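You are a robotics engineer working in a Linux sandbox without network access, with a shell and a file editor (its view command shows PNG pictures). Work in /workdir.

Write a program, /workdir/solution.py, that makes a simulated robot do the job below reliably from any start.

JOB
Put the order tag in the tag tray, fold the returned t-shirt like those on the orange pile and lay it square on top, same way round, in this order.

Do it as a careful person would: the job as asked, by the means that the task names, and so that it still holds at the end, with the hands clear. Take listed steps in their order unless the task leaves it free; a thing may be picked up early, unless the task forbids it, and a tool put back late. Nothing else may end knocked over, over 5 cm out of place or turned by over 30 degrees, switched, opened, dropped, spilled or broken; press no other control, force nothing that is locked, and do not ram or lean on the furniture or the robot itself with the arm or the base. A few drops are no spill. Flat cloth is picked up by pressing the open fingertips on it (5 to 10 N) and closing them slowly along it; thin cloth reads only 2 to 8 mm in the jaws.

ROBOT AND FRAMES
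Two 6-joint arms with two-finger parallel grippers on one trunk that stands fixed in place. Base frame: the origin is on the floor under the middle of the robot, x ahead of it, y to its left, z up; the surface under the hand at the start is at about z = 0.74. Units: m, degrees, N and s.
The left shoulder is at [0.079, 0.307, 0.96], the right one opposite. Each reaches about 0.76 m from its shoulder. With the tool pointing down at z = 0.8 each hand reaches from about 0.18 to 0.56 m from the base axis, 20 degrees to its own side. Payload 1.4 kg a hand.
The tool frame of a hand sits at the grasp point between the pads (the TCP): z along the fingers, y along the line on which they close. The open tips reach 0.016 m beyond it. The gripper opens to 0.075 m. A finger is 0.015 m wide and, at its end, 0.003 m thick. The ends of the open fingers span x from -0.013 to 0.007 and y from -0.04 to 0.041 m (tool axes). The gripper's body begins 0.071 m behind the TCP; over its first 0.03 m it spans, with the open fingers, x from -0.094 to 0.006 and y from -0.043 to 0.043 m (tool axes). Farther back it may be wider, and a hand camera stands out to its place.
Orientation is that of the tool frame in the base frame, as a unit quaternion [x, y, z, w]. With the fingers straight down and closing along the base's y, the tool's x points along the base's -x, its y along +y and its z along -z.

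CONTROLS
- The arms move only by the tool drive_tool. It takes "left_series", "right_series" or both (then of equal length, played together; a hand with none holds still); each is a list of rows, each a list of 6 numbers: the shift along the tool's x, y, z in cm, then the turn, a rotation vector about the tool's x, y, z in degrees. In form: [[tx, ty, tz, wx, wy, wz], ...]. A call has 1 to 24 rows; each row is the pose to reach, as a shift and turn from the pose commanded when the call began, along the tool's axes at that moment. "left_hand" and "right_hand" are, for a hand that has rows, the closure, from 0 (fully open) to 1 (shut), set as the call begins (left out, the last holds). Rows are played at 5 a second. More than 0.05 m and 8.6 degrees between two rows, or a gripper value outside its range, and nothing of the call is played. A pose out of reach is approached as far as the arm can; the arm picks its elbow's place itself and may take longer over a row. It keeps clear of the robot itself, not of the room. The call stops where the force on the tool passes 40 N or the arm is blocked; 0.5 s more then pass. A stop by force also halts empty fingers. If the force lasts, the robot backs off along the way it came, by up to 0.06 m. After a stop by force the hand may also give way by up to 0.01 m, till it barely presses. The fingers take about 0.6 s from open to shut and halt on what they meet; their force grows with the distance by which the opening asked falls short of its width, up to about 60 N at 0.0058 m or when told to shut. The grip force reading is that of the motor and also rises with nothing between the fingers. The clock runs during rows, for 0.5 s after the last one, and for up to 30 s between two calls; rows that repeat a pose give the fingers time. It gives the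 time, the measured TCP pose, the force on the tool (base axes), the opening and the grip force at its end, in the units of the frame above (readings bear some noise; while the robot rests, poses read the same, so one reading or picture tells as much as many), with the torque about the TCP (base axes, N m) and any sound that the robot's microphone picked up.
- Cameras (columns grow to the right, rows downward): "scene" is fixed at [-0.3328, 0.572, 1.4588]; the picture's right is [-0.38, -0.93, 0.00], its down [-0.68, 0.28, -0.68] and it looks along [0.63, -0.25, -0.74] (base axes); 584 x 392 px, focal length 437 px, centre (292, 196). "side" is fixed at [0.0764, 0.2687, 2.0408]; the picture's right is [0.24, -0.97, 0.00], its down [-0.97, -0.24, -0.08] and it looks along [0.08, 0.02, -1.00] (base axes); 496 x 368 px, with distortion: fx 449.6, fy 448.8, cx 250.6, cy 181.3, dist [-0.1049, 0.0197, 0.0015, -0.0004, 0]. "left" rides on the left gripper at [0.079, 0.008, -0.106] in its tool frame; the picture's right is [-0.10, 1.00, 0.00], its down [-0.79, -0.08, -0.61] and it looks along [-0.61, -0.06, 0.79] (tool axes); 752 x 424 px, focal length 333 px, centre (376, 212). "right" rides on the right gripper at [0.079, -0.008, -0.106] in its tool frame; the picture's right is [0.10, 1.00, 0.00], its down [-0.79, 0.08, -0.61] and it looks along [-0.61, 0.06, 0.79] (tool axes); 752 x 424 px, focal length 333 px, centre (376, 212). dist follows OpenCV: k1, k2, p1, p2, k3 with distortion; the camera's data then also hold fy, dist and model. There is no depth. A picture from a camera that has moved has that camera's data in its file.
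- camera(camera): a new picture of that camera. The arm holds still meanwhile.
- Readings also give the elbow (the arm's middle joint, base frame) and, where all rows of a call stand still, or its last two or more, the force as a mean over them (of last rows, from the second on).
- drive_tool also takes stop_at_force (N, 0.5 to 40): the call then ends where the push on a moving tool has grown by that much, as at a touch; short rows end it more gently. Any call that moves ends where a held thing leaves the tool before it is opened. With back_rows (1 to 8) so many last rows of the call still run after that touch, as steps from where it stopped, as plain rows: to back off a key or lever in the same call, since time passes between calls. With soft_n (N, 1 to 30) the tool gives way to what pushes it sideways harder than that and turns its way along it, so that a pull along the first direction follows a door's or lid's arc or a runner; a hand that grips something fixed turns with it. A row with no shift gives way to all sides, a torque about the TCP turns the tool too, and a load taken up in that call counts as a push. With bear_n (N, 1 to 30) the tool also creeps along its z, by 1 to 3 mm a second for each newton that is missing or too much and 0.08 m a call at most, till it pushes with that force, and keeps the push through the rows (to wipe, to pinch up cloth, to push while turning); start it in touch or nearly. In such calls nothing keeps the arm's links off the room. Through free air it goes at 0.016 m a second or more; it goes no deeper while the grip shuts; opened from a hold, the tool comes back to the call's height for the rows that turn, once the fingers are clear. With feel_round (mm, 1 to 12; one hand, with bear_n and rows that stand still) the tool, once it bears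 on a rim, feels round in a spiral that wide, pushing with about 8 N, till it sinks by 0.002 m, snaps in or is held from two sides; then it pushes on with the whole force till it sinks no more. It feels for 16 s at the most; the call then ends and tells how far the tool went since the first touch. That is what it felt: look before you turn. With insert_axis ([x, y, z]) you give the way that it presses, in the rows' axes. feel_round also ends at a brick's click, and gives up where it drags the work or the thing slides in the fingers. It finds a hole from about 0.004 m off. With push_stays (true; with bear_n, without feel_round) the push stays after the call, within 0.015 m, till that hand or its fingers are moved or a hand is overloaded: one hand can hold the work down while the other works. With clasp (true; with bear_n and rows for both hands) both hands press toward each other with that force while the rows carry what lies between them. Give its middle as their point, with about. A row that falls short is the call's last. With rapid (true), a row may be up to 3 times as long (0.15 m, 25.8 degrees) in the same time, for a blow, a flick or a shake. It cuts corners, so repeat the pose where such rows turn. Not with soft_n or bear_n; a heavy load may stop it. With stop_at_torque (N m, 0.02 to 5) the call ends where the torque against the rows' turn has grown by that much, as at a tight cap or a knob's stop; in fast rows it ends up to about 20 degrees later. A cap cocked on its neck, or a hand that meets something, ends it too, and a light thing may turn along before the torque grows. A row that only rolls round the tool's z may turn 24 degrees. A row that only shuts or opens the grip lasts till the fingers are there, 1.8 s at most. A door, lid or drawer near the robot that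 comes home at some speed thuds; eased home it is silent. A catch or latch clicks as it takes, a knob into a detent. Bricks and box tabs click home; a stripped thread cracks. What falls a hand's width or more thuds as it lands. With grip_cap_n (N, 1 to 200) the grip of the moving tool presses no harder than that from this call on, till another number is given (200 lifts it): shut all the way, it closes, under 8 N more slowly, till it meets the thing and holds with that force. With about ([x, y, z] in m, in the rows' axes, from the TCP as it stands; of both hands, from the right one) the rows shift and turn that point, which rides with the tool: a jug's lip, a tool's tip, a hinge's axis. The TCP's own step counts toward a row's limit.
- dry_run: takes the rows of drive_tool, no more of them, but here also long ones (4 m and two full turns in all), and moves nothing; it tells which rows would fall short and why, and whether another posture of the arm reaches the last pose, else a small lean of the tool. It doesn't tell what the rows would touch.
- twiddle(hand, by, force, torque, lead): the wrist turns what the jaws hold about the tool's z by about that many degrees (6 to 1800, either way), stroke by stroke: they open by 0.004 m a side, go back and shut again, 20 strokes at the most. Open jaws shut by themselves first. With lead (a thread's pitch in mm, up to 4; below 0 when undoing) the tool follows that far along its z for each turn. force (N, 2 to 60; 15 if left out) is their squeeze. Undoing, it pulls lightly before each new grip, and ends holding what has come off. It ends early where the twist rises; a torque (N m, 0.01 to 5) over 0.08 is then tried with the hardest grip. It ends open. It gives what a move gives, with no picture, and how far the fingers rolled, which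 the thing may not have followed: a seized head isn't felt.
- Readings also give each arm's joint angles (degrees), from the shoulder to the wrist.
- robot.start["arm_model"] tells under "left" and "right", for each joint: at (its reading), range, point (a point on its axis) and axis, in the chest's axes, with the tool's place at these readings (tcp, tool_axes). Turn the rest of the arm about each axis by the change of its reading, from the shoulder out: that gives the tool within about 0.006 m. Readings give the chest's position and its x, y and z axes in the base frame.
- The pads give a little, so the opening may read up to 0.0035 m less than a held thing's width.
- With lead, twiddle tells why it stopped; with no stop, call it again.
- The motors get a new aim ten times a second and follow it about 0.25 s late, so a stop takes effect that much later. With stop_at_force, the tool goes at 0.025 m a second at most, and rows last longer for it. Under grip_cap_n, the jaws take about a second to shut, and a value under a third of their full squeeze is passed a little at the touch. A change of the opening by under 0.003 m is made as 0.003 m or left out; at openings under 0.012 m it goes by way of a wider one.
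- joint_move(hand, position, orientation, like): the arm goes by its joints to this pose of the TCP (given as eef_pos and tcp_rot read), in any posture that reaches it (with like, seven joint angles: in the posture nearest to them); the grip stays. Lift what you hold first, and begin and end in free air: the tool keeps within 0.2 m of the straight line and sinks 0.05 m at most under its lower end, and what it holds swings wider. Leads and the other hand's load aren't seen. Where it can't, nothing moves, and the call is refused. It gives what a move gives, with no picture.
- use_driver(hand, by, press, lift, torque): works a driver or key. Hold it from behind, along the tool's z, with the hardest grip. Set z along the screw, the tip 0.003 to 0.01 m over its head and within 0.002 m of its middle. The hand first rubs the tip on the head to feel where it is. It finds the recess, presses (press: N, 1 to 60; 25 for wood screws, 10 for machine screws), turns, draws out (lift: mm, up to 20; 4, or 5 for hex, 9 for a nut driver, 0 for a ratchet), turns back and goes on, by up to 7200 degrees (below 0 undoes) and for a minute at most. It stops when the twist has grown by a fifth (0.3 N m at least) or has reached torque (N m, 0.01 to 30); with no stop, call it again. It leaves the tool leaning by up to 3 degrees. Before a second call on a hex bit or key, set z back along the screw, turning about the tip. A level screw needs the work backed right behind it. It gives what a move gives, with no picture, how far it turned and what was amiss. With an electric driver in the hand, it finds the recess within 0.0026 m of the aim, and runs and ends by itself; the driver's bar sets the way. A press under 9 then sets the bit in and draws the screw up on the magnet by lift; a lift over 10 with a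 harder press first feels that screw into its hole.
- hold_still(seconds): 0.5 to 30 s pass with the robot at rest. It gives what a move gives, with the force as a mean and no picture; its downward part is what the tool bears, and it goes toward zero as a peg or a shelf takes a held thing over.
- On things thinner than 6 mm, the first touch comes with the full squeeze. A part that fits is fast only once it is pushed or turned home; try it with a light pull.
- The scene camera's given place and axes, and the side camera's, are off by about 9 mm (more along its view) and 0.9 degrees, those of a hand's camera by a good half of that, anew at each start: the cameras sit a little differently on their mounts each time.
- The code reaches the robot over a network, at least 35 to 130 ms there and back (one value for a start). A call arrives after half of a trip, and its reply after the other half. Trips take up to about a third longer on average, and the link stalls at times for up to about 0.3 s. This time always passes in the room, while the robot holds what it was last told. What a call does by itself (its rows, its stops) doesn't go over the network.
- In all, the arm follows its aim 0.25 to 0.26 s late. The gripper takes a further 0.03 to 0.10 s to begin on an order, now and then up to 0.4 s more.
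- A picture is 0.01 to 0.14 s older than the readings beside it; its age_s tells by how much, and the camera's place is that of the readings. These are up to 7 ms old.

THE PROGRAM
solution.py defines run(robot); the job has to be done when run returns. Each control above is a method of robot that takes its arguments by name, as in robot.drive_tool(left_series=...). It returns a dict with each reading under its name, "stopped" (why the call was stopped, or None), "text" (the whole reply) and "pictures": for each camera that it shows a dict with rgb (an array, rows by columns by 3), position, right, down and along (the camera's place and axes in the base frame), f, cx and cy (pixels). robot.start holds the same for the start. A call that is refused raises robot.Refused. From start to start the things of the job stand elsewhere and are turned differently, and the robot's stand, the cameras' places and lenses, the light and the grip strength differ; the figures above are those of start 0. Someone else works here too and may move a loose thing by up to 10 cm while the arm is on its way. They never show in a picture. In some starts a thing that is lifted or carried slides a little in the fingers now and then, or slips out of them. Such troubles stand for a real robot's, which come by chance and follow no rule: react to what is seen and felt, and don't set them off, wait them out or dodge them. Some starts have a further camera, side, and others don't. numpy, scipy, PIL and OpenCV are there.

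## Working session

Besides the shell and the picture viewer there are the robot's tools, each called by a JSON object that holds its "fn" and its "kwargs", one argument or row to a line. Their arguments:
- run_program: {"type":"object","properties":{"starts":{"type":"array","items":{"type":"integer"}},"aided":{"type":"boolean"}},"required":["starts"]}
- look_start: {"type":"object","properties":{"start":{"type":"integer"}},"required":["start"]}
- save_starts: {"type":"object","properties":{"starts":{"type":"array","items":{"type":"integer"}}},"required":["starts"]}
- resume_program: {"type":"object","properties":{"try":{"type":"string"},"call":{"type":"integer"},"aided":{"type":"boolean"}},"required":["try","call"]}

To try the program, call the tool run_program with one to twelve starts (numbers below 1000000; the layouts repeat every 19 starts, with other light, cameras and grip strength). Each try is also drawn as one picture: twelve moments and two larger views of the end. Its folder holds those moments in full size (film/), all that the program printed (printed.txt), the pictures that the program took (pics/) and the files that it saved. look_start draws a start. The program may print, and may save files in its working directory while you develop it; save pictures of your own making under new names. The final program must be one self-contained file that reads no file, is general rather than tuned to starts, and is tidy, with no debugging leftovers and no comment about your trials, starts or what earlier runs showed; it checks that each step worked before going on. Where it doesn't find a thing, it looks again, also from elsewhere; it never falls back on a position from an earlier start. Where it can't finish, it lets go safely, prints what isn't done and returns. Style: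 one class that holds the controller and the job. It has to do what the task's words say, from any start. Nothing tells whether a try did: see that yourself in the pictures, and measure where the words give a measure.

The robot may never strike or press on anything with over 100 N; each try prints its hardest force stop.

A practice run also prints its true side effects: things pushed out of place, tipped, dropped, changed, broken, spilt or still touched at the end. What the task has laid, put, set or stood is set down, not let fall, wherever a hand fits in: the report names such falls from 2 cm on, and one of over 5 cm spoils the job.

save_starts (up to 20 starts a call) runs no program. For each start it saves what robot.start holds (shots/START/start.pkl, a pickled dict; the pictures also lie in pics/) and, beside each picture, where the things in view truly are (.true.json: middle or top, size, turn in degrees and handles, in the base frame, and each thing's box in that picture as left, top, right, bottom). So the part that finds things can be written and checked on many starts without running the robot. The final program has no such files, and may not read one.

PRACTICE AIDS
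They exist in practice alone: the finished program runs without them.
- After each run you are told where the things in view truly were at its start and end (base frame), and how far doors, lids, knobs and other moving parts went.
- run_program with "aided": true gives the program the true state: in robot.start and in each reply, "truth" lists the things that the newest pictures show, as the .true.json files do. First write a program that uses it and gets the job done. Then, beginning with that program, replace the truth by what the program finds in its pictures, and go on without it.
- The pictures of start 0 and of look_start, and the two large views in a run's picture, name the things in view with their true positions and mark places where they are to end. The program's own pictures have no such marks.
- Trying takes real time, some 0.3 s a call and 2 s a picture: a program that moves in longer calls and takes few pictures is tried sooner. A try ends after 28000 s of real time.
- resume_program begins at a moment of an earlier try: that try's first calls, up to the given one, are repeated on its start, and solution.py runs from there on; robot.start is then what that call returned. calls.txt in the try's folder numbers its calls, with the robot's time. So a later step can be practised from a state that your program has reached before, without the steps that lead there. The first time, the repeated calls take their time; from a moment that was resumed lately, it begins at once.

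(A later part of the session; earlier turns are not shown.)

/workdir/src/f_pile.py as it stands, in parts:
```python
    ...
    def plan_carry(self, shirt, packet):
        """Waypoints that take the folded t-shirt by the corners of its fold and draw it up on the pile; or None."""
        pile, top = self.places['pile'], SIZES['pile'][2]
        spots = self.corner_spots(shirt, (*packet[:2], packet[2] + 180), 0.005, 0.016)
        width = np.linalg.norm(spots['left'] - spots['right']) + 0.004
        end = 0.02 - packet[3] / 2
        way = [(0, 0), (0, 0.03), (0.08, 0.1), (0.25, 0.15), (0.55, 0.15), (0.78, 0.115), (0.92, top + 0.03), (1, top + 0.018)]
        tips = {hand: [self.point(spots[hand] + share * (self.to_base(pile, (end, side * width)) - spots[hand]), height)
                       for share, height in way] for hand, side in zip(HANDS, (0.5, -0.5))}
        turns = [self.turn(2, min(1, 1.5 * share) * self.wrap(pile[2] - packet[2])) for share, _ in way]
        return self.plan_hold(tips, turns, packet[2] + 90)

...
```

```bash
cd /workdir/dev; sed -i 's/end = 0.02 - packet\[3\] \/ 2/end = 0.017 - packet[3] \/ 2/' ../src/f_pile.py; sed -n '/^\[516\]/,/^\[56/p' ../runs/049_start114/trace.txt | cut -c1-220; OMP_NUM_THREADS=1 python calls.py 049_start114 524 545 | grep -v cam | cut -c1-250;  OMP_NUM_THREADS=1 python pics.py 049_start114 518,520,522,524,528,529,546,548,550,552,695,697 3 0.7
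```

```text
[516] t=758/1887 pile guess [  0.404   0.261 -21.454] seen [  0.404   0.234 -18.171] [  0.41    0.241 -18.   ] [[7.0, -13.0, 2.0], [13.0, -7.0, 0.0]]
[516] t=758/1887 SLID True [ 0.    -0.009  3.317]
[524] t=767/1896 pile guess [  0.404   0.234 -18.171] seen [  0.409   0.235 -17.989] [  0.41    0.241 -18.   ] [[7.0, -13.0, 2.0], [13.0, -7.0, 0.0]]
[529] t=775/1910 SHORT right cmd [0.507 0.114 0.767] read [0.518 0.133 0.8  ] 6.42 [-5.4, -9.6, 25.0]
[530] t=776/1918 STOP stopped in row 3 (right hand): the force on the tool passed its limit at 48 N (the readings are from after the stop); the commanded pose is now the measured one
[530] t=776/1918 SHORT left cmd [0.573 0.28  0.762] read [0.581 0.282 0.769] 1.833 [-1.4, 0.6, 0.8]
[530] t=776/1918 SHORT right cmd [0.507 0.114 0.758] read [0.523 0.143 0.806] 10.391 [-0.4, -0.2, 7.7]
[533] t=780/1945 EMPTY ['right']
[539] t=786/1996 pinch left [0.58  0.259] shift [-4.  7.] miss [ 2. -0. -3.] tilt 4 w 0.004
[539] t=786/1996 pinch right [0.516 0.111] shift [3. 6.] miss [ -2. -12.   1.] tilt 36 w 0.004
[552] t=808/2077 INSPECT True [-0.055 -0.006  0.617]
[552] t=808/2077 JUDGE corners [[-129, -75], [62, -117], [95, 49], [-94, 99]] neck [77, -33] own [[86, 5], [70, -57], [-46, -39], [-27, 20]] z [13, 9, 15, 5, 11] top 0.044
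[552] t=808/2077 [ 0.418  0.253 -4.   ] [[5.0, -13.0, 0.0], [10.0, -8.0, -4.0]]
[552] t=808/2077 STEP put_pile_back
[556] t=812/2081 pile guess [  0.409   0.235 -17.989] seen [  0.403   0.229 -19.476] [ 0.418  0.253 -4.   ] [[5.0, -13.0, 0.0], [10.0, -8.0, -4.0]]
[556] t=812/2081 pile to [6.4500e-01 1.2000e-02 2.1541e+01]
[569] t=837/2123 pile guess [0.404 0.176 5.239] seen [0.421 0.176 1.646] [ 0.429  0.208 18.   ] [[6.0, -8.0, 0.0], [10.0, -5.0, -4.0]]
525 t=770.9 rid=1 les=13 lnd=0.33 | l cmd [0.58 0.274 0.81 ] d [0 0 2] j [-3 64 47 69 85 99] w 0.0496 f [-1 -0 0] 
526 t=773.3 rid=1 res=9 rnd=0.33 | r cmd [0.509 0.115 0.803] d [0 5 9] j [ 41 67 43 35 78 -15] w 0.0496 f [-3 -2 4] 
529 t=774.7 les=2 res=2 | l cmd [0.575 0.281 0.774] d [2 2 3] j [-4 64 53 61 85 99] w 0.0496 f [1 1 2] | r cmd [0.507 0.114 0.767] d [11 19 34] j [ 41 68 47 26 76 -15] w 0.0496 f [ -5 -10 25] 
530 t=775.9 les=3 res=3 | l cmd [0.573 0.28 0.762] d [8 3 8] j [-4 65 55 58 85 99] w 0.0496 f [-1 1 1] | r cmd [0.507 0.114 0.758] d [16 29 48] j [ 41 67 49 20 74 -14] w 0.0496 f [-0 -0 8] {'stopped': 'stopped in row 3 (right hand): the force on the 
531 t=777.1 b_n=6 les=3 res=3 | l cmd [0.581 0.283 0.769] d [ 2 -1 -5] j [-4 65 55 57 85 99] w 0.0496 f [-0 1 0] | r cmd [0.523 0.143 0.805] d [2 2 0] j [ 41 67 49 20 74 -14] w 0.0496 f [-1 -2 7] {'stops so far': '1, the hardest at 48 N'}
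532 t=778.4 b_n=6 les=3 | l cmd [0.582 0.282 0.759] d [ 1 0 -2] j [-4 66 55 56 85 99] w 0.0496 f [-2 1 5] {'stops so far': '1, the hardest at 48 N'}
533 t=779.8 b_n=6 g_n=60 les=1 lnd=1.0 res=1 rnd=1.0 | l cmd [0.582 0.281 0.753] d [-5 -1 4] j [-4 66 54 58 84 99] w 0.0042 f [1 2 8] | r cmd [0.525 0.147 0.801] d [ -7 -13 -16] j [ 41 69 48 24 76 -15] w 0.0 f [-4 -3 1] {'stops so far': '1, the harde
534 t=780.8 res=2 | r cmd [0.507 0.114 0.778] d [-12 -18 -12] j [ 41 67 52 31 80 -16] w 0.0 f [ 3 2 -1] {'stops so far': '1, the hardest at 48 N'}
535 t=781.9 res=1 rnd=0.24 | r cmd [0.507 0.114 0.778] d [-12 -19 -12] j [ 41 67 52 31 80 -16] w 0.0566 f [ 2 1 -1] {'stops so far': '1, the hardest at 48 N'}
536 t=782.8 res=1 | r cmd [0.514 0.116 0.767] d [-11 -18 -9] j [ 40 70 48 32 80 -16] w 0.0566 f [-3 -2 1] {'stops so far': '1, the hardest at 48 N'}
537 t=783.8 res=1 | r cmd [0.522 0.125 0.766] d [-11 -20 -10] j [ 40 75 38 37 80 -16] w 0.0566 f [-5 -4 3] {'stops so far': '1, the hardest at 48 N'}
538 t=785.0 b_n=7 res=3 | r cmd [0.522 0.125 0.766] d [-11 -18 -11] j [ 40 77 35 39 80 -16] w 0.0566 f [-1 -2 6] {'stops so far': '1, the hardest at 48 N'}
539 t=786.4 b_n=7 g_n=60 res=1 rnd=1.0 | r cmd [0.523 0.126 0.764] d [-12 -15 -10] j [ 41 78 33 40 80 -16] w 0.0035 f [-5 -5 8] {'stops so far': '1, the hardest at 48 N'}
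540 t=791.6 les=23 res=23 | l cmd [0.346 0.348 0.835] d [-1 -0 3] j [-21 14 124 43 86 86] w 0.0042 f [ 2 0 -1] | r cmd [0.302 0.183 0.83 ] d [ -6 -11 -9] j [63 46 80 23 90 0] w 0.0035 f [0 1 1] {'stops so far': '1, the hardest at 48 N'}
541 t=792.6 les=1 lnd=0.53 res=1 rnd=0.53 | l cmd [0.346 0.348 0.835] d [-0 -0 3] j [-21 14 124 43 86 86] w 0.0352 f [ 0 -0 1] | r cmd [0.302 0.183 0.83 ] d [ -7 -12 -10] j [63 46 80 23 90 0] w 0.0355 f [1 0 0] {'stops so far': '1, the hardest at 48 
542 t=793.7 les=2 res=2 | l cmd [0.346 0.347 0.905] d [-1 -0 3] j [-21 7 115 59 86 86] w 0.0352 f [ 0 -0 -1] | r cmd [0.303 0.182 0.9 ] d [ -5 -7 -12] j [63 42 70 37 90 0] w 0.0355 f [ 0 0 -1] {'stops so far': '1, the hardest at 48 N'}
543 t=794.7 les=1 lnd=1.0 res=1 rnd=1.0 | l cmd [0.346 0.347 0.906] d [-1 -0 3] j [-21 6 115 59 85 86] w 0.0 f [2 1 0] | r cmd [0.302 0.181 0.897] d [-3 -5 -8] j [63 42 70 37 90 0] w 0.0 f [ 0 -1 -1] {'stops so far': '1, the hardest at 48 N'}
544 t=798.1 rid=1 res=14 | r cmd [ 0.226 -0.456 1.042] d [-6 6 19] j [-41 -6 91 87 94 1] w 0.0 f [-0 0 -1] {'stops so far': '1, the hardest at 48 N'}
545 t=800.9 rid=1 les=10 lnd=1.0 | l cmd [0.272 0.226 1.063] d [ 2 -1 0] j [ 14 -10 94 83 87 17] w 0.0 f [ 0 0 -1] {'stops so far': '1, the hardest at 48 N'}
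```

View /workdir/tmp/m.png

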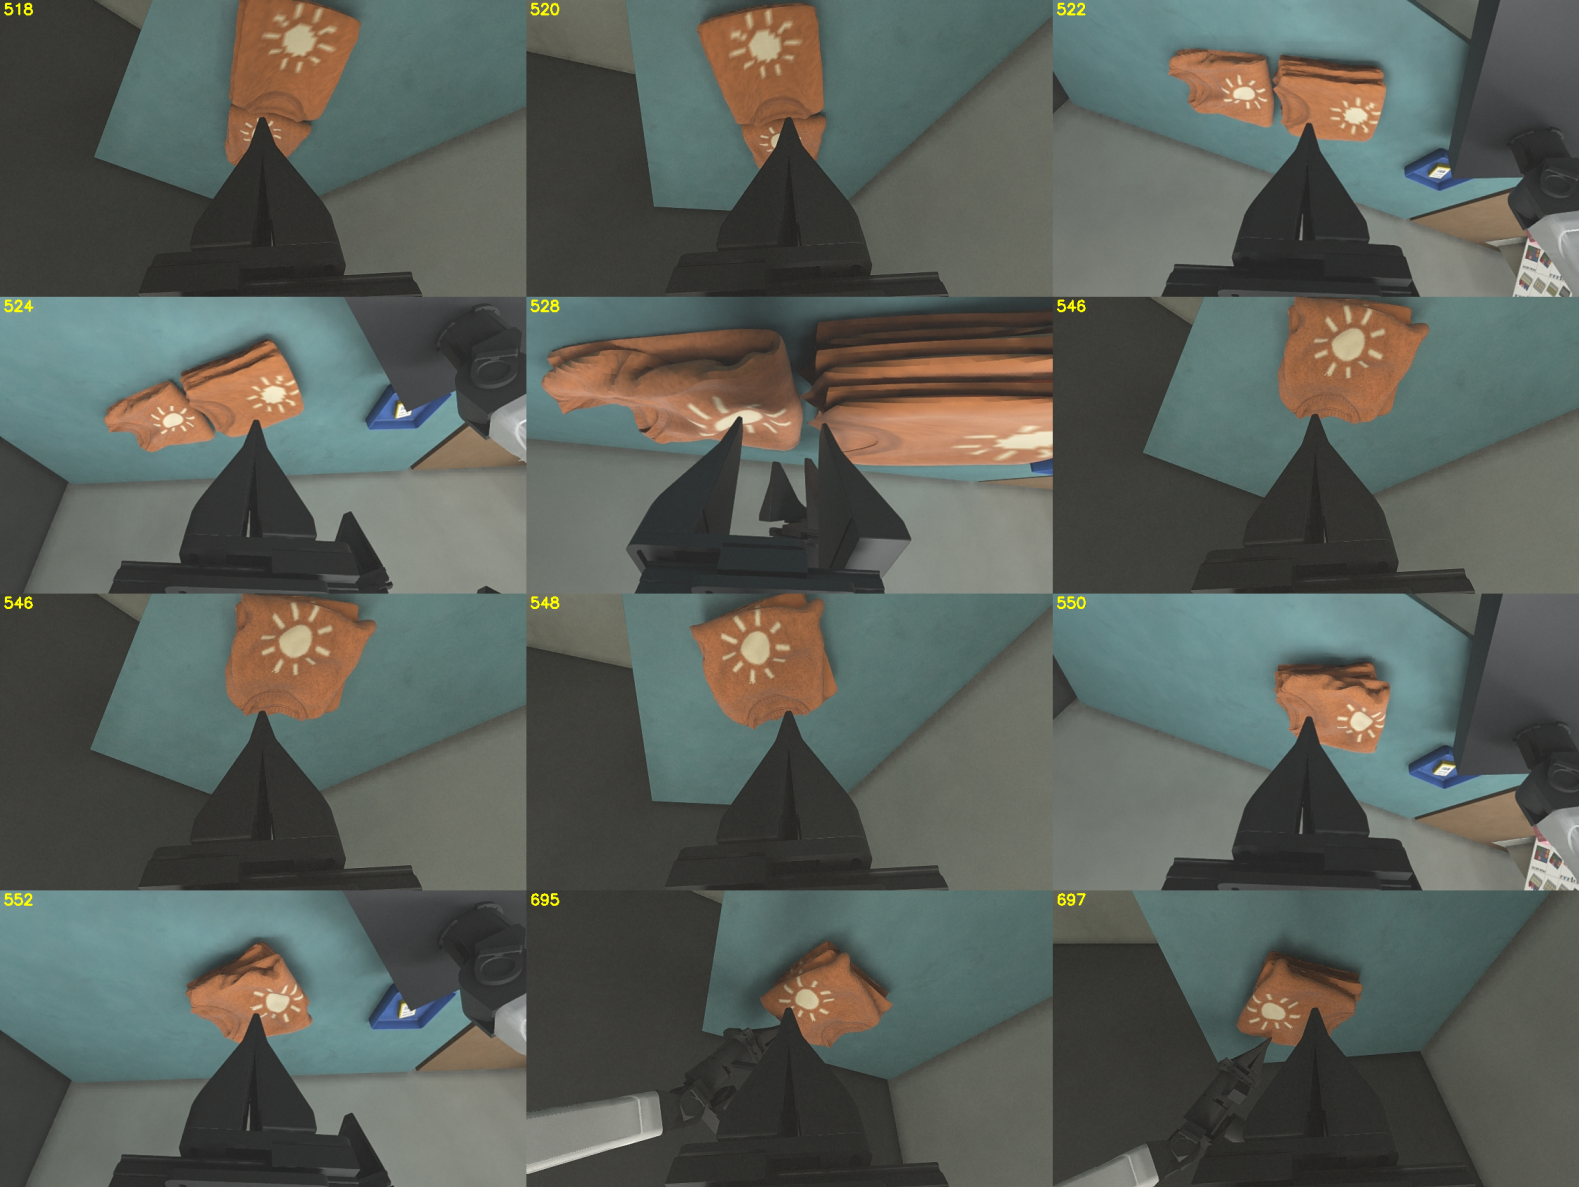

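```bash
cd /workdir && wc -l src/[a-i]_*.py && cat src/f_pile.py
```

```text
   438 src/a_motion.py
   348 src/b_seeing.py
   128 src/c_tag.py
   559 src/d_cloth.py
   138 src/e_fold.py
   359 src/f_pile.py
   134 src/g_job.py
     4 src/i_run.py
  2108 total

    # ---------------------------------------------------------- sliding the pile

    def view_pile(self, hands, spread=1):
        pile = self.places['pile']
        return [self.peek(hand, self.lookout(hand, pile, swing * spread, 0.14, 0.32, -2 * swing))
                for hand in hands or [self.nearer_hand(pile)] for swing in (-10, 10)]

    def table_within(self, views, place):
        """How much table the pictures show where the pile would hide it at a place."""
        spots = self.to_base(place, self.grid((-0.1, -0.085), (0.101, 0.086), 0.005))
        return np.mean([self.sample(view, view['labels'], spots, height) == TABLE
                        for view in views for height in (0.012, SIZES['pile'][2])])

    def track_pile(self, hands=None):
        """Find the pile again by the print on its top, near where it is thought to be, or else by a search."""
        guess = self.places['pile']
        for attempt in range(1, 4):
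            views = self.view_pile(hands, attempt)
            sun = self.read_print(views, self.place_in(guess, self.sun), self.sizes['pile'][2])
            if sun is not None:
                turns = self.wrap(sun[2] - self.sun[2] + 360 / SUN_RAYS * np.arange(-2, 3))
                self.places['pile'] = min(
                    (np.r_[self.to_base((*sun[:2], turn), -self.sun[:2]), turn] for turn in turns),
                    key=lambda place: self.table_within(views, place) + 0.15 * self.miss(place, guess))
                return
        self.look_for('pile')

    @staticmethod
    def spots_of(places, local):
        """Points given in the frames of many places, in the base frame."""
        turn, local = np.exp(1j * np.radians(places[..., 2])), np.asarray(local)
        spots = places[..., 0] + 1j * places[..., 1] + turn * (local[..., 0] + 1j * local[..., 1])
        return np.stack([spots.real, spots.imag], axis=-1)

    def cramping(self, places, boxes):
        """By how much the pile, at these places, comes too near to boxes, to the table's edge or to the end of reach."""
        spots = self.spots_of(places[..., None, :], PILE_RIM)
        room = np.minimum.reduce([self.outside(box, spots) for box in boxes]).min(axis=-1)
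        radius = np.minimum(*(self.radius(hand, places) for hand in HANDS))
        return np.maximum([0.025 - room, 0.07 + self.outside(self.table, places), 0.3 * (radius - 0.61)], 0).sum(axis=0)

    def way_round(self, goal, boxes):
        """The place by way of which the pile slides to a goal, clear of boxes and within reach."""
        start = self.places['pile']
        spots = np.vstack([goal[:2], self.grid((0.1, -0.7), (0.75, 0.5), 0.02).reshape(-1, 2)])
        vias = np.c_[spots, np.full(len(spots), start[2] + self.wrap(goal[2] - start[2]))]
        cramped = self.cramping(np.vstack([np.linspace(start, vias, 12), np.linspace(vias, vias[0], 12)]), boxes)
        first, second = (np.linalg.norm(spots - end[:2], axis=1) for end in (start, goal))
        radius = np.minimum(*(self.radius(hand, spots) for hand in HANDS))
        cost = (first + second + 10 * cramped.max(axis=0) + 10 * np.maximum(np.abs(radius - 0.42) - 0.17, 0)
                + 10 * np.maximum(0.12 - self.outside(MOUNTING_PLATE, spots), 0) + (first < 0.06))
        cost[1:] += 0.12
        cost[0] -= first[0] < 0.06
        return vias[cost.argmin()]

    def plan_slide(self, goal, most_tilt):
        """A hand and its poses, with the open fingertips on one spot of the pile all the way to a goal; or None."""
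        start = self.places['pile']
        places = np.linspace(start, goal, 5)
        hand = min(HANDS, key=lambda hand: self.radius(hand, places).max())
        outward, turns = self.azimuth(hand, places[self.radius(hand, places).argmax()]), places[:, 2] - places[2, 2]
        lead, options = 0.03 * self.direction(self.bearing(goal - start)), []
        for local, swing in itertools.product(self.grid((-0.07, -0.06), (0.071, 0.061), 0.01).reshape(-1, 2), range(-30, 31, 15)):
            spots, headings = self.spots_of(places, local), outward + swing + turns
            # The pull shifts the press ahead; too near the pile's edge, or the table's, that tips the shirts.
            margin = min(-self.outside((*place, *SIZES['pile'][:2]), spot + side * self.direction(heading + 90) + ahead)
                         for place, spot, heading in zip(places[::4], spots[::4], headings[::4])
                         for side in (-SLIDE_OPENING / 2, SLIDE_OPENING / 2) for ahead in (0, lead))
            # A pull beside the middle turns the pile one way; to turn it the other way as well would shear it.
            lever = (spots[0] - start[:2]) @ self.direction(self.bearing(goal - start) - 90)
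            if margin > 0.028 and self.room(spots, ()).min() > 0.105 and lever * (goal[2] - start[2]) > -1.0:
                stretch = max(self.radius(hand, spots).max() - 0.48, 0)
                options.append((stretch - 1.5 * min(margin, 0.045) + 0.1 * np.linalg.norm(local) + 1e-4 * abs(swing), spots, headings))
        for _, spots, headings in sorted(options, key=lambda option: option[0])[:25]:
            poses = [self.level_stance(hand, self.point(spot, SIZES['pile'][2] + 0.006), [heading], most_tilt)
                     for spot, heading in zip(spots, headings)]
            if all(poses) and self.within_joints(hand, poses[-1][0] + np.r_[1.8 * lead, -0.02], poses[-1][1]):
                return hand, [(self.point(spot, SIZES['pile'][2]) - FINGER_TIP * axes[:, 2], axes)
                              for spot, (_, axes) in zip(spots, poses)]
        return None

    def plan_drag(self, goal, boxes):
        """The hand and poses that drag the pile as far towards a goal as it safely goes; or None."""
        start = self.places['pile']
        leg = self.way_round(goal, boxes) - start
        return next(filter(None, (
            self.plan_slide(start + share * leg * [1, 1, turned], most_tilt)
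            for most_tilt, share, turned in itertools.product((22, 30), (1, 0.85, 0.7, 0.55, 0.4, 0.25), (1, 0.4))
            if share * np.linalg.norm(leg[:2]) > 0.06)), None)

    def bear_down(self, hand, shift, axes):
        """Shift a pressing hand's aim, deeper or less deep as its force asks for; whether it followed."""
        deeper = np.clip((SLIDE_PRESS - self.reading[hand + '_wrist_force'][2]) / 1500, -0.005, 0.006)
        return self.move({hand: [(self.aimed(hand)[0] + np.r_[shift, -deeper], axes)]}, 0.06, lag=0.08)

    def drag_pile(self, hand, way):
        """Press on the pile so firmly that it slides as one, and lead it along a way."""
        position, axes = way[0]
        self.travel(hand, self.shifted(hand, (position + 0.035 * UP, axes), (0, 0)), 0.16, SLIDE_OPENING)
        self.holding[hand] = True
        self.move({hand: [self.correct(hand, (position + 0.004 * UP, axes))]}, 0.06)
        for _ in range(12):
            if self.reading[hand + '_wrist_force'][2] > SLIDE_PRESS - 2:
                break
            self.bear_down(hand, (0, 0), axes)
        run = (way[-1][0] - position)[:2]
        # The loaded arm gives, so the fingertips stay a little behind their reading.
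        goal = self.actual(hand)[0][:2] + run * (1 + 0.012 / np.linalg.norm(run))
        for _ in range(50):
            left = goal - self.actual(hand)[0][:2]
            distance = np.linalg.norm(left)
            step = min(distance, 0.02)
            share = np.clip(1 - (distance - step) / np.linalg.norm(run), 0, 0.999) * (len(way) - 1)
            axes = self.between(way[int(share)], way[int(share) + 1], share % 1)[1]
            if (distance < 0.005 or not self.bear_down(hand, left * step / distance, axes)
                    or self.reading[hand + '_wrist_force'][2] < 0.45 * SLIDE_PRESS):
                break
        # The sideways pull is let off first, or the top shirt would slip as the press eases.
        position, axes = self.actual(hand)[0], self.aimed(hand)[1]
        self.move({hand: [(np.r_[position[:2], self.aimed(hand)[0][2]], axes)]}, 0.06, lag=0.08)
        self.holding[hand] = False
        self.move({hand: [self.shifted(hand, (position + rise * UP, axes), (0, 0)) for rise in (0.005, 0.08)]}, 0.1)
        self.places['pile'] = self.places['pile'] + np.r_[run - (goal - position[:2]), self.wrap(
            self.bearing(axes[:, 1]) - self.bearing(way[0][1][:, 1]))]

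    def push_attitudes(self):
        """Tool axes, best first, in which only the shut fingertips lead along x, each with the TCP's offset."""
        options, normals = [], np.r_[self.direction(np.array([-10, 10])), np.zeros((1, 2))]
        for lean, towards, roll in itertools.product(range(6, 55, 6), range(-80, 81, 20), range(0, 360, 15)):
            axes = self.turn(2, towards) @ self.turn(1, -lean) @ self.turn(2, roll) @ TOOL_DOWN
            end, body = FINGER_END @ axes.T, FINGER_BODY @ axes.T
            lead, floor = end[end[:, 0].argmax()], end[:, 2].min()
            gap = ((lead - body) @ normals).min()
            if gap > 0.002 and lead[2] - floor < 0.01 and body[:, 2].min() - floor > 0.004:
                options.append((min(gap, 0.02) - 0.5 * (lead[2] - floor) - 1e-4 * lean, axes,
                                np.array([-lead[0], -lead[1], 0.007 - floor])))
        return [option[1:] for option in sorted(options, key=lambda option: -option[0])]

    def push_poses(self, spots, normal, check):
        """Poses, all in one attitude, with the fingertips leading along a normal at the spots; or None."""
        turn = self.turn(2, normal)
        for axes, offset in self.push_attitudes:
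            poses = [(self.point(spot, 0) + turn @ offset, turn @ axes) for spot in spots]
            if check(*poses):
                return poses
        return None

    def push_reach(self):
        """How far from its shoulder a hand can push, for normals every ten degrees off the arm's direction."""
        reach = np.zeros(37)
        for index in range(19):
            for radius in np.arange(0.7, 0.2, -0.015):
                if self.push_poses([BASE['left'][:2] + (radius, 0)], 10 * index,
                                   lambda pose: self.within_joints('left', *pose)):
                    reach[index] = reach[36 - index] = radius
                    break
        return reach

    def push_moves(self):
        """Pushes in the pile's frame, as rows: contact, normal, the fingertips' stroke, and the pile's shift and turn."""
        rows = []
        for normal, offset, slant, length in itertools.product(
                (0, 90, 180, 270), (-0.07, -0.045, -0.02, 0.0, 0.02, 0.045, 0.07), (-15, 0), (0.02, 0.045, 0.08)):
            depth, span = PILE_FOOT / 2 if normal % 180 == 0 else PILE_FOOT[::-1] / 2
            start = np.array([-depth, offset * span / 0.1])
            stroke, place, contact = length * self.direction(slant * np.sign(offset)), np.zeros(3), start.copy()
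            for _ in range(8):
                # Quasi-static pushing: the force keeps within the friction cone, and the tip slides if it has to.
                step, lever = self.to_local((0, 0, place[2]), stroke / 8), np.array([-contact[1], contact[0]])
                mobility = np.eye(2) + np.outer(lever, lever) / PILE_GYRATION ** 2
                force = np.linalg.solve(mobility, step)
                force = np.array([1.0, np.clip(force[1] / force[0], -PUSH_FRICTION, PUSH_FRICTION)])
                force *= step[0] / (mobility @ force)[0]
                contact[1] += step[1] - (mobility @ force)[1]
                place = np.r_[self.to_base(place, force), place[2] + np.degrees(lever @ force / PILE_GYRATION ** 2)]
            if (offset or not slant) and abs(place[2]) < 26 and abs(contact[1]) < span - 0.012:
                frame = (0, 0, normal)
                rows.append([*self.to_base(frame, start), normal + place[2] / 2, *self.to_base(frame, stroke),
                             *self.to_base(frame, place[:2]), place[2]])
        return np.array(rows)

    def push_margin(self, hand, places, move):
        """How far within a hand's reach a push is, at these places of the pile."""
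        margins = []
        for share in (-0.2, 1.0):
            spots = self.spots_of(places, move[:2] + share * move[3:5])
            away = spots - BASE[hand][:2]
            off = (places[..., 2] + move[2] - np.degrees(np.arctan2(away[..., 1], away[..., 0]))) % 360
            margins += [np.interp(off, np.arange(0, 361, 10), self.push_reach) - 0.015 - self.radius(hand, spots),
                        self.radius(hand, spots) - 0.22, self.outside(MOUNTING_PLATE, spots) - 0.09]
        return np.minimum.reduce(margins)

    def push_price(self, places, move, boxes):
        """What a push costs at these places of the pile; without end where the hands lack reach or room for it."""
        behind = [self.spots_of(places, move[:2] - back * self.direction(move[2])) for back in (0.025, 0.06, 0.09)]
        margin = np.minimum.reduce([np.maximum(*(self.push_margin(hand, places, move) for hand in HANDS)),
                                    -self.outside(self.table, behind[0]) - 0.012, self.outside(self.wall(), behind[2]) - 0.085,
                                    *(self.outside(box, spots) - 0.025 for box in boxes for spots in behind[:2])])
        return np.where(margin > 0, PUSH_COST + 2 * np.maximum(0.025 - margin, 0), np.inf)

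    def pushed(self, places, move):
        return np.concatenate([self.spots_of(places, move[5:7]), places[..., 2:] + move[7]], axis=-1)

    def miss(self, places, goal):
        """How far the pile is from a goal at these places, its turn included."""
        return np.linalg.norm(places[..., :2] - goal[:2], axis=-1) + 0.0012 * np.abs(self.wrap(places[..., 2] - goal[2]))

    def push_outlook(self, goal, boxes):
        """A function that tells for places of the pile how far from a goal it will end, the pushes' cost included."""
        start, step = self.places['pile'], np.array([0.015, 0.015, 7.5])
        ends = np.array([start, [*goal[:2], start[2] + self.wrap(goal[2] - start[2])]])
        low, high = ends[1] - step * np.ceil((ends[1] - ends.min(axis=0)) / step + (12, 12, 8)), ends.max(axis=0) + step * (12, 12, 8)
        places = np.stack(np.meshgrid(*map(np.arange, low, high, step), indexing='ij'), axis=-1)
        cramped = 4 * np.maximum(self.cramping(places, boxes) - self.cramping(ends, boxes).max(), 0)
        outlook, free = self.miss(places, goal) + cramped, cramped < 0.1

        def look_up(places):
            cells = np.c_[places[:, :2], start[2] + self.wrap(places[:, 2] - start[2])] - low
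            return ndimage.map_coordinates(outlook, (cells / step).T, order=1, cval=1.0)
        pushes = []
        for move in self.push_moves:
            price = self.push_price(places[free], move, boxes) + cramped[free]
            cells = tuple(index[price < np.inf] for index in np.nonzero(free))
            pushes.append((cells, price[price < np.inf], ((self.pushed(places[cells], move) - low) / step).T))
        for _ in range(8):
            for cells, price, arrivals in pushes:
                outlook[cells] = np.minimum(outlook[cells], price + ndimage.map_coordinates(outlook, arrivals, order=1, cval=1.0))
        return look_up

    def plan_pushes(self, goal, boxes, outlook):
        """The pushes that are better than leaving the pile where it is, best first, with what they come to."""
        place = self.places['pile'][None]
        totals = [self.push_price(place, move, boxes)[0] + outlook(self.pushed(place, move))[0] for move in self.push_moves]
        return [(totals[index], self.push_moves[index]) for index in np.argsort(totals) if totals[index] < self.miss(place[0], goal)]

    def feel_table(self, hand, pose):
        """Touch the table at a pose; how far above it the fingertips then seem to be."""
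        self.touch_down({hand: pose}, 6)
        position, axes = self.actual(hand)
        return np.clip((position + FINGER_END @ axes.T)[:, 2].min() - TABLE_Z, -0.01, 0.012)

    def push_pile(self, move):
        """Make a push with the shut fingertips against the lowest shirt; False if no hand can."""
        place = self.places['pile']
        contact, normal = self.to_base(place, move[:2]), place[2] + move[2]
        stroke, back = self.to_base((0, 0, place[2]), move[3:5]), -0.03 * self.direction(normal)
        side = round(move[2] / 90) % 4
        slack = self.push_slack.get(side, 0.008)
        touch = contact + slack * self.direction(normal)
        for hand in sorted(HANDS, key=lambda hand: -self.push_margin(hand, place, move)):
            poses = self.push_poses([contact + back, touch, touch + stroke], normal, lambda first, second, last: (
                self.reaches(hand, *first) and self.reaches(hand, *second) and self.reaches(hand, *last, ['tray'])))
            above = poses and self.lean(hand, poses[0][0] + 0.09 * UP, poses[0][1])
            if not above:
                continue
            self.travel(hand, above, 0.15, 0.0)
            floor = self.feel_table(hand, (poses[0][0] - 0.003 * UP, poses[0][1]))
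            first, second, last = ((position + floor * UP, axes) for position, axes in poses)
            pushed = self.move({hand: [(first[0] + 0.015 * UP, first[1]), self.between(first, second, 0.5), second, last]}, 0.07)
            position, axes = self.aimed(hand)
            share = np.clip((position - second[0])[:2] @ stroke / (stroke @ stroke), 0, 1)
            expected = self.places['pile'] = place + share * (self.pushed(place, move) - place)
            self.move({hand: [(position + np.r_[back, 0.01], axes), self.leaned(hand, position + np.r_[back, 0.1], axes)]}, 0.15)
            self.track_pile()
            lost = (expected - self.places['pile'])[:2] @ self.direction(normal)
            self.push_slack[side] = np.clip(slack + 0.6 * lost * pushed, 0.0, 0.03)
            return True
        return False

    def slide_pile(self, goal, boxes=(), tolerance=0.02):
        """Bring the pile to a place, round boxes, looking after each move; whether it is there."""
        boxes = [*boxes, self.box_of('tray'), (*MOUNTING_PLATE[:3], *np.subtract(MOUNTING_PLATE[3:5], 0.04))]
        drags = 0 if self.sizes['pile'] == LOADED_PILE else MOST_DRAGS  # a press would spoil the t-shirt on top
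        outlook, prospects, futile, stuck = None, [], set(), False
        for _ in range(MOST_PUSHES):
            place = self.places['pile']
            miss = self.miss(place, goal)
            if miss < tolerance + 0.01 * stuck:
                break
            far = np.linalg.norm(place[:2] - goal[:2]) > 0.12
            drag = drags and (far or stuck and miss > 0.045) and self.plan_drag(goal, boxes)
            if drag:
                self.drag_pile(*drag)
                self.track_pile()
                drags, outlook, prospects, stuck = drags - 1, None, [], False
                continue
            outlook = outlook or self.push_outlook(goal, boxes)
            for prospect, move in self.plan_pushes(goal, boxes, outlook)[:30]:
                if tuple(move[:2]) not in futile and self.push_pile(move):
                    prospects.append(prospect)
                    futile = futile | {tuple(move[:2])} if self.miss(self.places['pile'], place) < 0.004 else set()
                    stuck = min(prospects[-3:]) > min(prospects[:-3], default=np.inf) - 0.004
                    break
            else:
                if stuck:
                    break
                stuck = True
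        return self.miss(self.places['pile'], goal) < tolerance + 0.02

    # -------------------------------------------------------------------- piling

    def plan_carry(self, shirt, packet):
        """Waypoints that take the folded t-shirt by the corners of its fold and draw it up on the pile; or None."""
        pile, top = self.places['pile'], SIZES['pile'][2]
        spots = self.corner_spots(shirt, (*packet[:2], packet[2] + 180), 0.005, 0.016)
        width = np.linalg.norm(spots['left'] - spots['right']) + 0.004
        end = 0.017 - packet[3] / 2
        way = [(0, 0), (0, 0.03), (0.08, 0.1), (0.25, 0.15), (0.55, 0.15), (0.78, 0.115), (0.92, top + 0.03), (1, top + 0.018)]
        tips = {hand: [self.point(spots[hand] + share * (self.to_base(pile, (end, side * width)) - spots[hand]), height)
                       for share, height in way] for hand, side in zip(HANDS, (0.5, -0.5))}
        turns = [self.turn(2, min(1, 1.5 * share) * self.wrap(pile[2] - packet[2])) for share, _ in way]
        return self.plan_hold(tips, turns, packet[2] + 90)

    def carry_to_pile(self, shirt, packet):
        """Lay the folded t-shirt on the pile; False if the fingers got no hold of it."""
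        ways = self.plan_carry(shirt, packet)
        if ways is None:
            raise RuntimeError('the folded t-shirt is out of reach')
        grips = self.pinch({hand: way[0] for hand, way in ways.items()}, shirt, 0.05)
        if grips:
            self.sizes['pile'] = LOADED_PILE
            common = np.mean([shift for shift, _ in grips.values()], axis=0)
            if not self.move({hand: [self.shifted(hand, pose, shift - common + inset) for pose in ways[hand][1:]]
                              for hand, (shift, inset) in grips.items()}, 0.1):
                raise RuntimeError('the t-shirt has slipped on its way to the pile')
        self.let_go(HANDS, opening=0.035)
        return bool(grips)

    def inspect_pile(self):
        """Note the t-shirt's print on the pile, to track the pile by; whether the t-shirt lies square."""
        pile, views = self.places['pile'], self.view_pile(HANDS)
        sun = self.read_print(views, self.place_in(pile, PILE_SUN), LOADED_PILE[2])
        if sun is None:
            return False
        self.sun = np.r_[self.to_local(pile, sun), self.wrap(sun[2] - pile[2])]
        local = self.grid((-0.17, -0.15), (0.17, 0.15), CELL)
        seen = np.array([self.sample(view, view['labels'], self.to_base(pile, local), LOADED_PILE[2]) for view in views])
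        cloth = local[((seen == CLOTH).sum(axis=0) > 2) & ~(seen == TABLE).any(axis=0)]
        overhang = (self.outside((0, 0, 0, *PILE_FOOT), cloth) > 0.018 + self.leniency).sum() * CELL ** 2
        return (np.abs(self.sun - PILE_SUN) < (0.026 + self.leniency, 0.026 + self.leniency, 13)).all() and overhang < 3e-4

    def take_off_pile(self):
        """Lift a t-shirt that lies badly on the pile off it again."""
        for spot in self.to_base(self.places['pile'], [(-0.02, 0.0), (0.06, 0.0), (0.0, 0.05), (0.0, -0.05)]):
            hand = self.nearer_hand(spot)
            pose = self.level_stance(hand, self.point(spot, LOADED_PILE[2] + FINGER_TIP),
                                     self.azimuth(hand, spot) + np.array([0, -30, 30]))
            if pose:
                self.travel(hand, self.lean(hand, pose[0] + 0.04 * UP, pose[1]), 0.17, 0.05)
                self.close_on_cloth({hand: pose}, 7)
                if self.has_cloth(hand):
                    self.trail(hand, [(spot, 0.2), (spot, 0.48)])
                    break
                self.let_go([hand])
        self.sizes['pile'], self.sun = SIZES['pile'], np.array(PILE_SUN)
```

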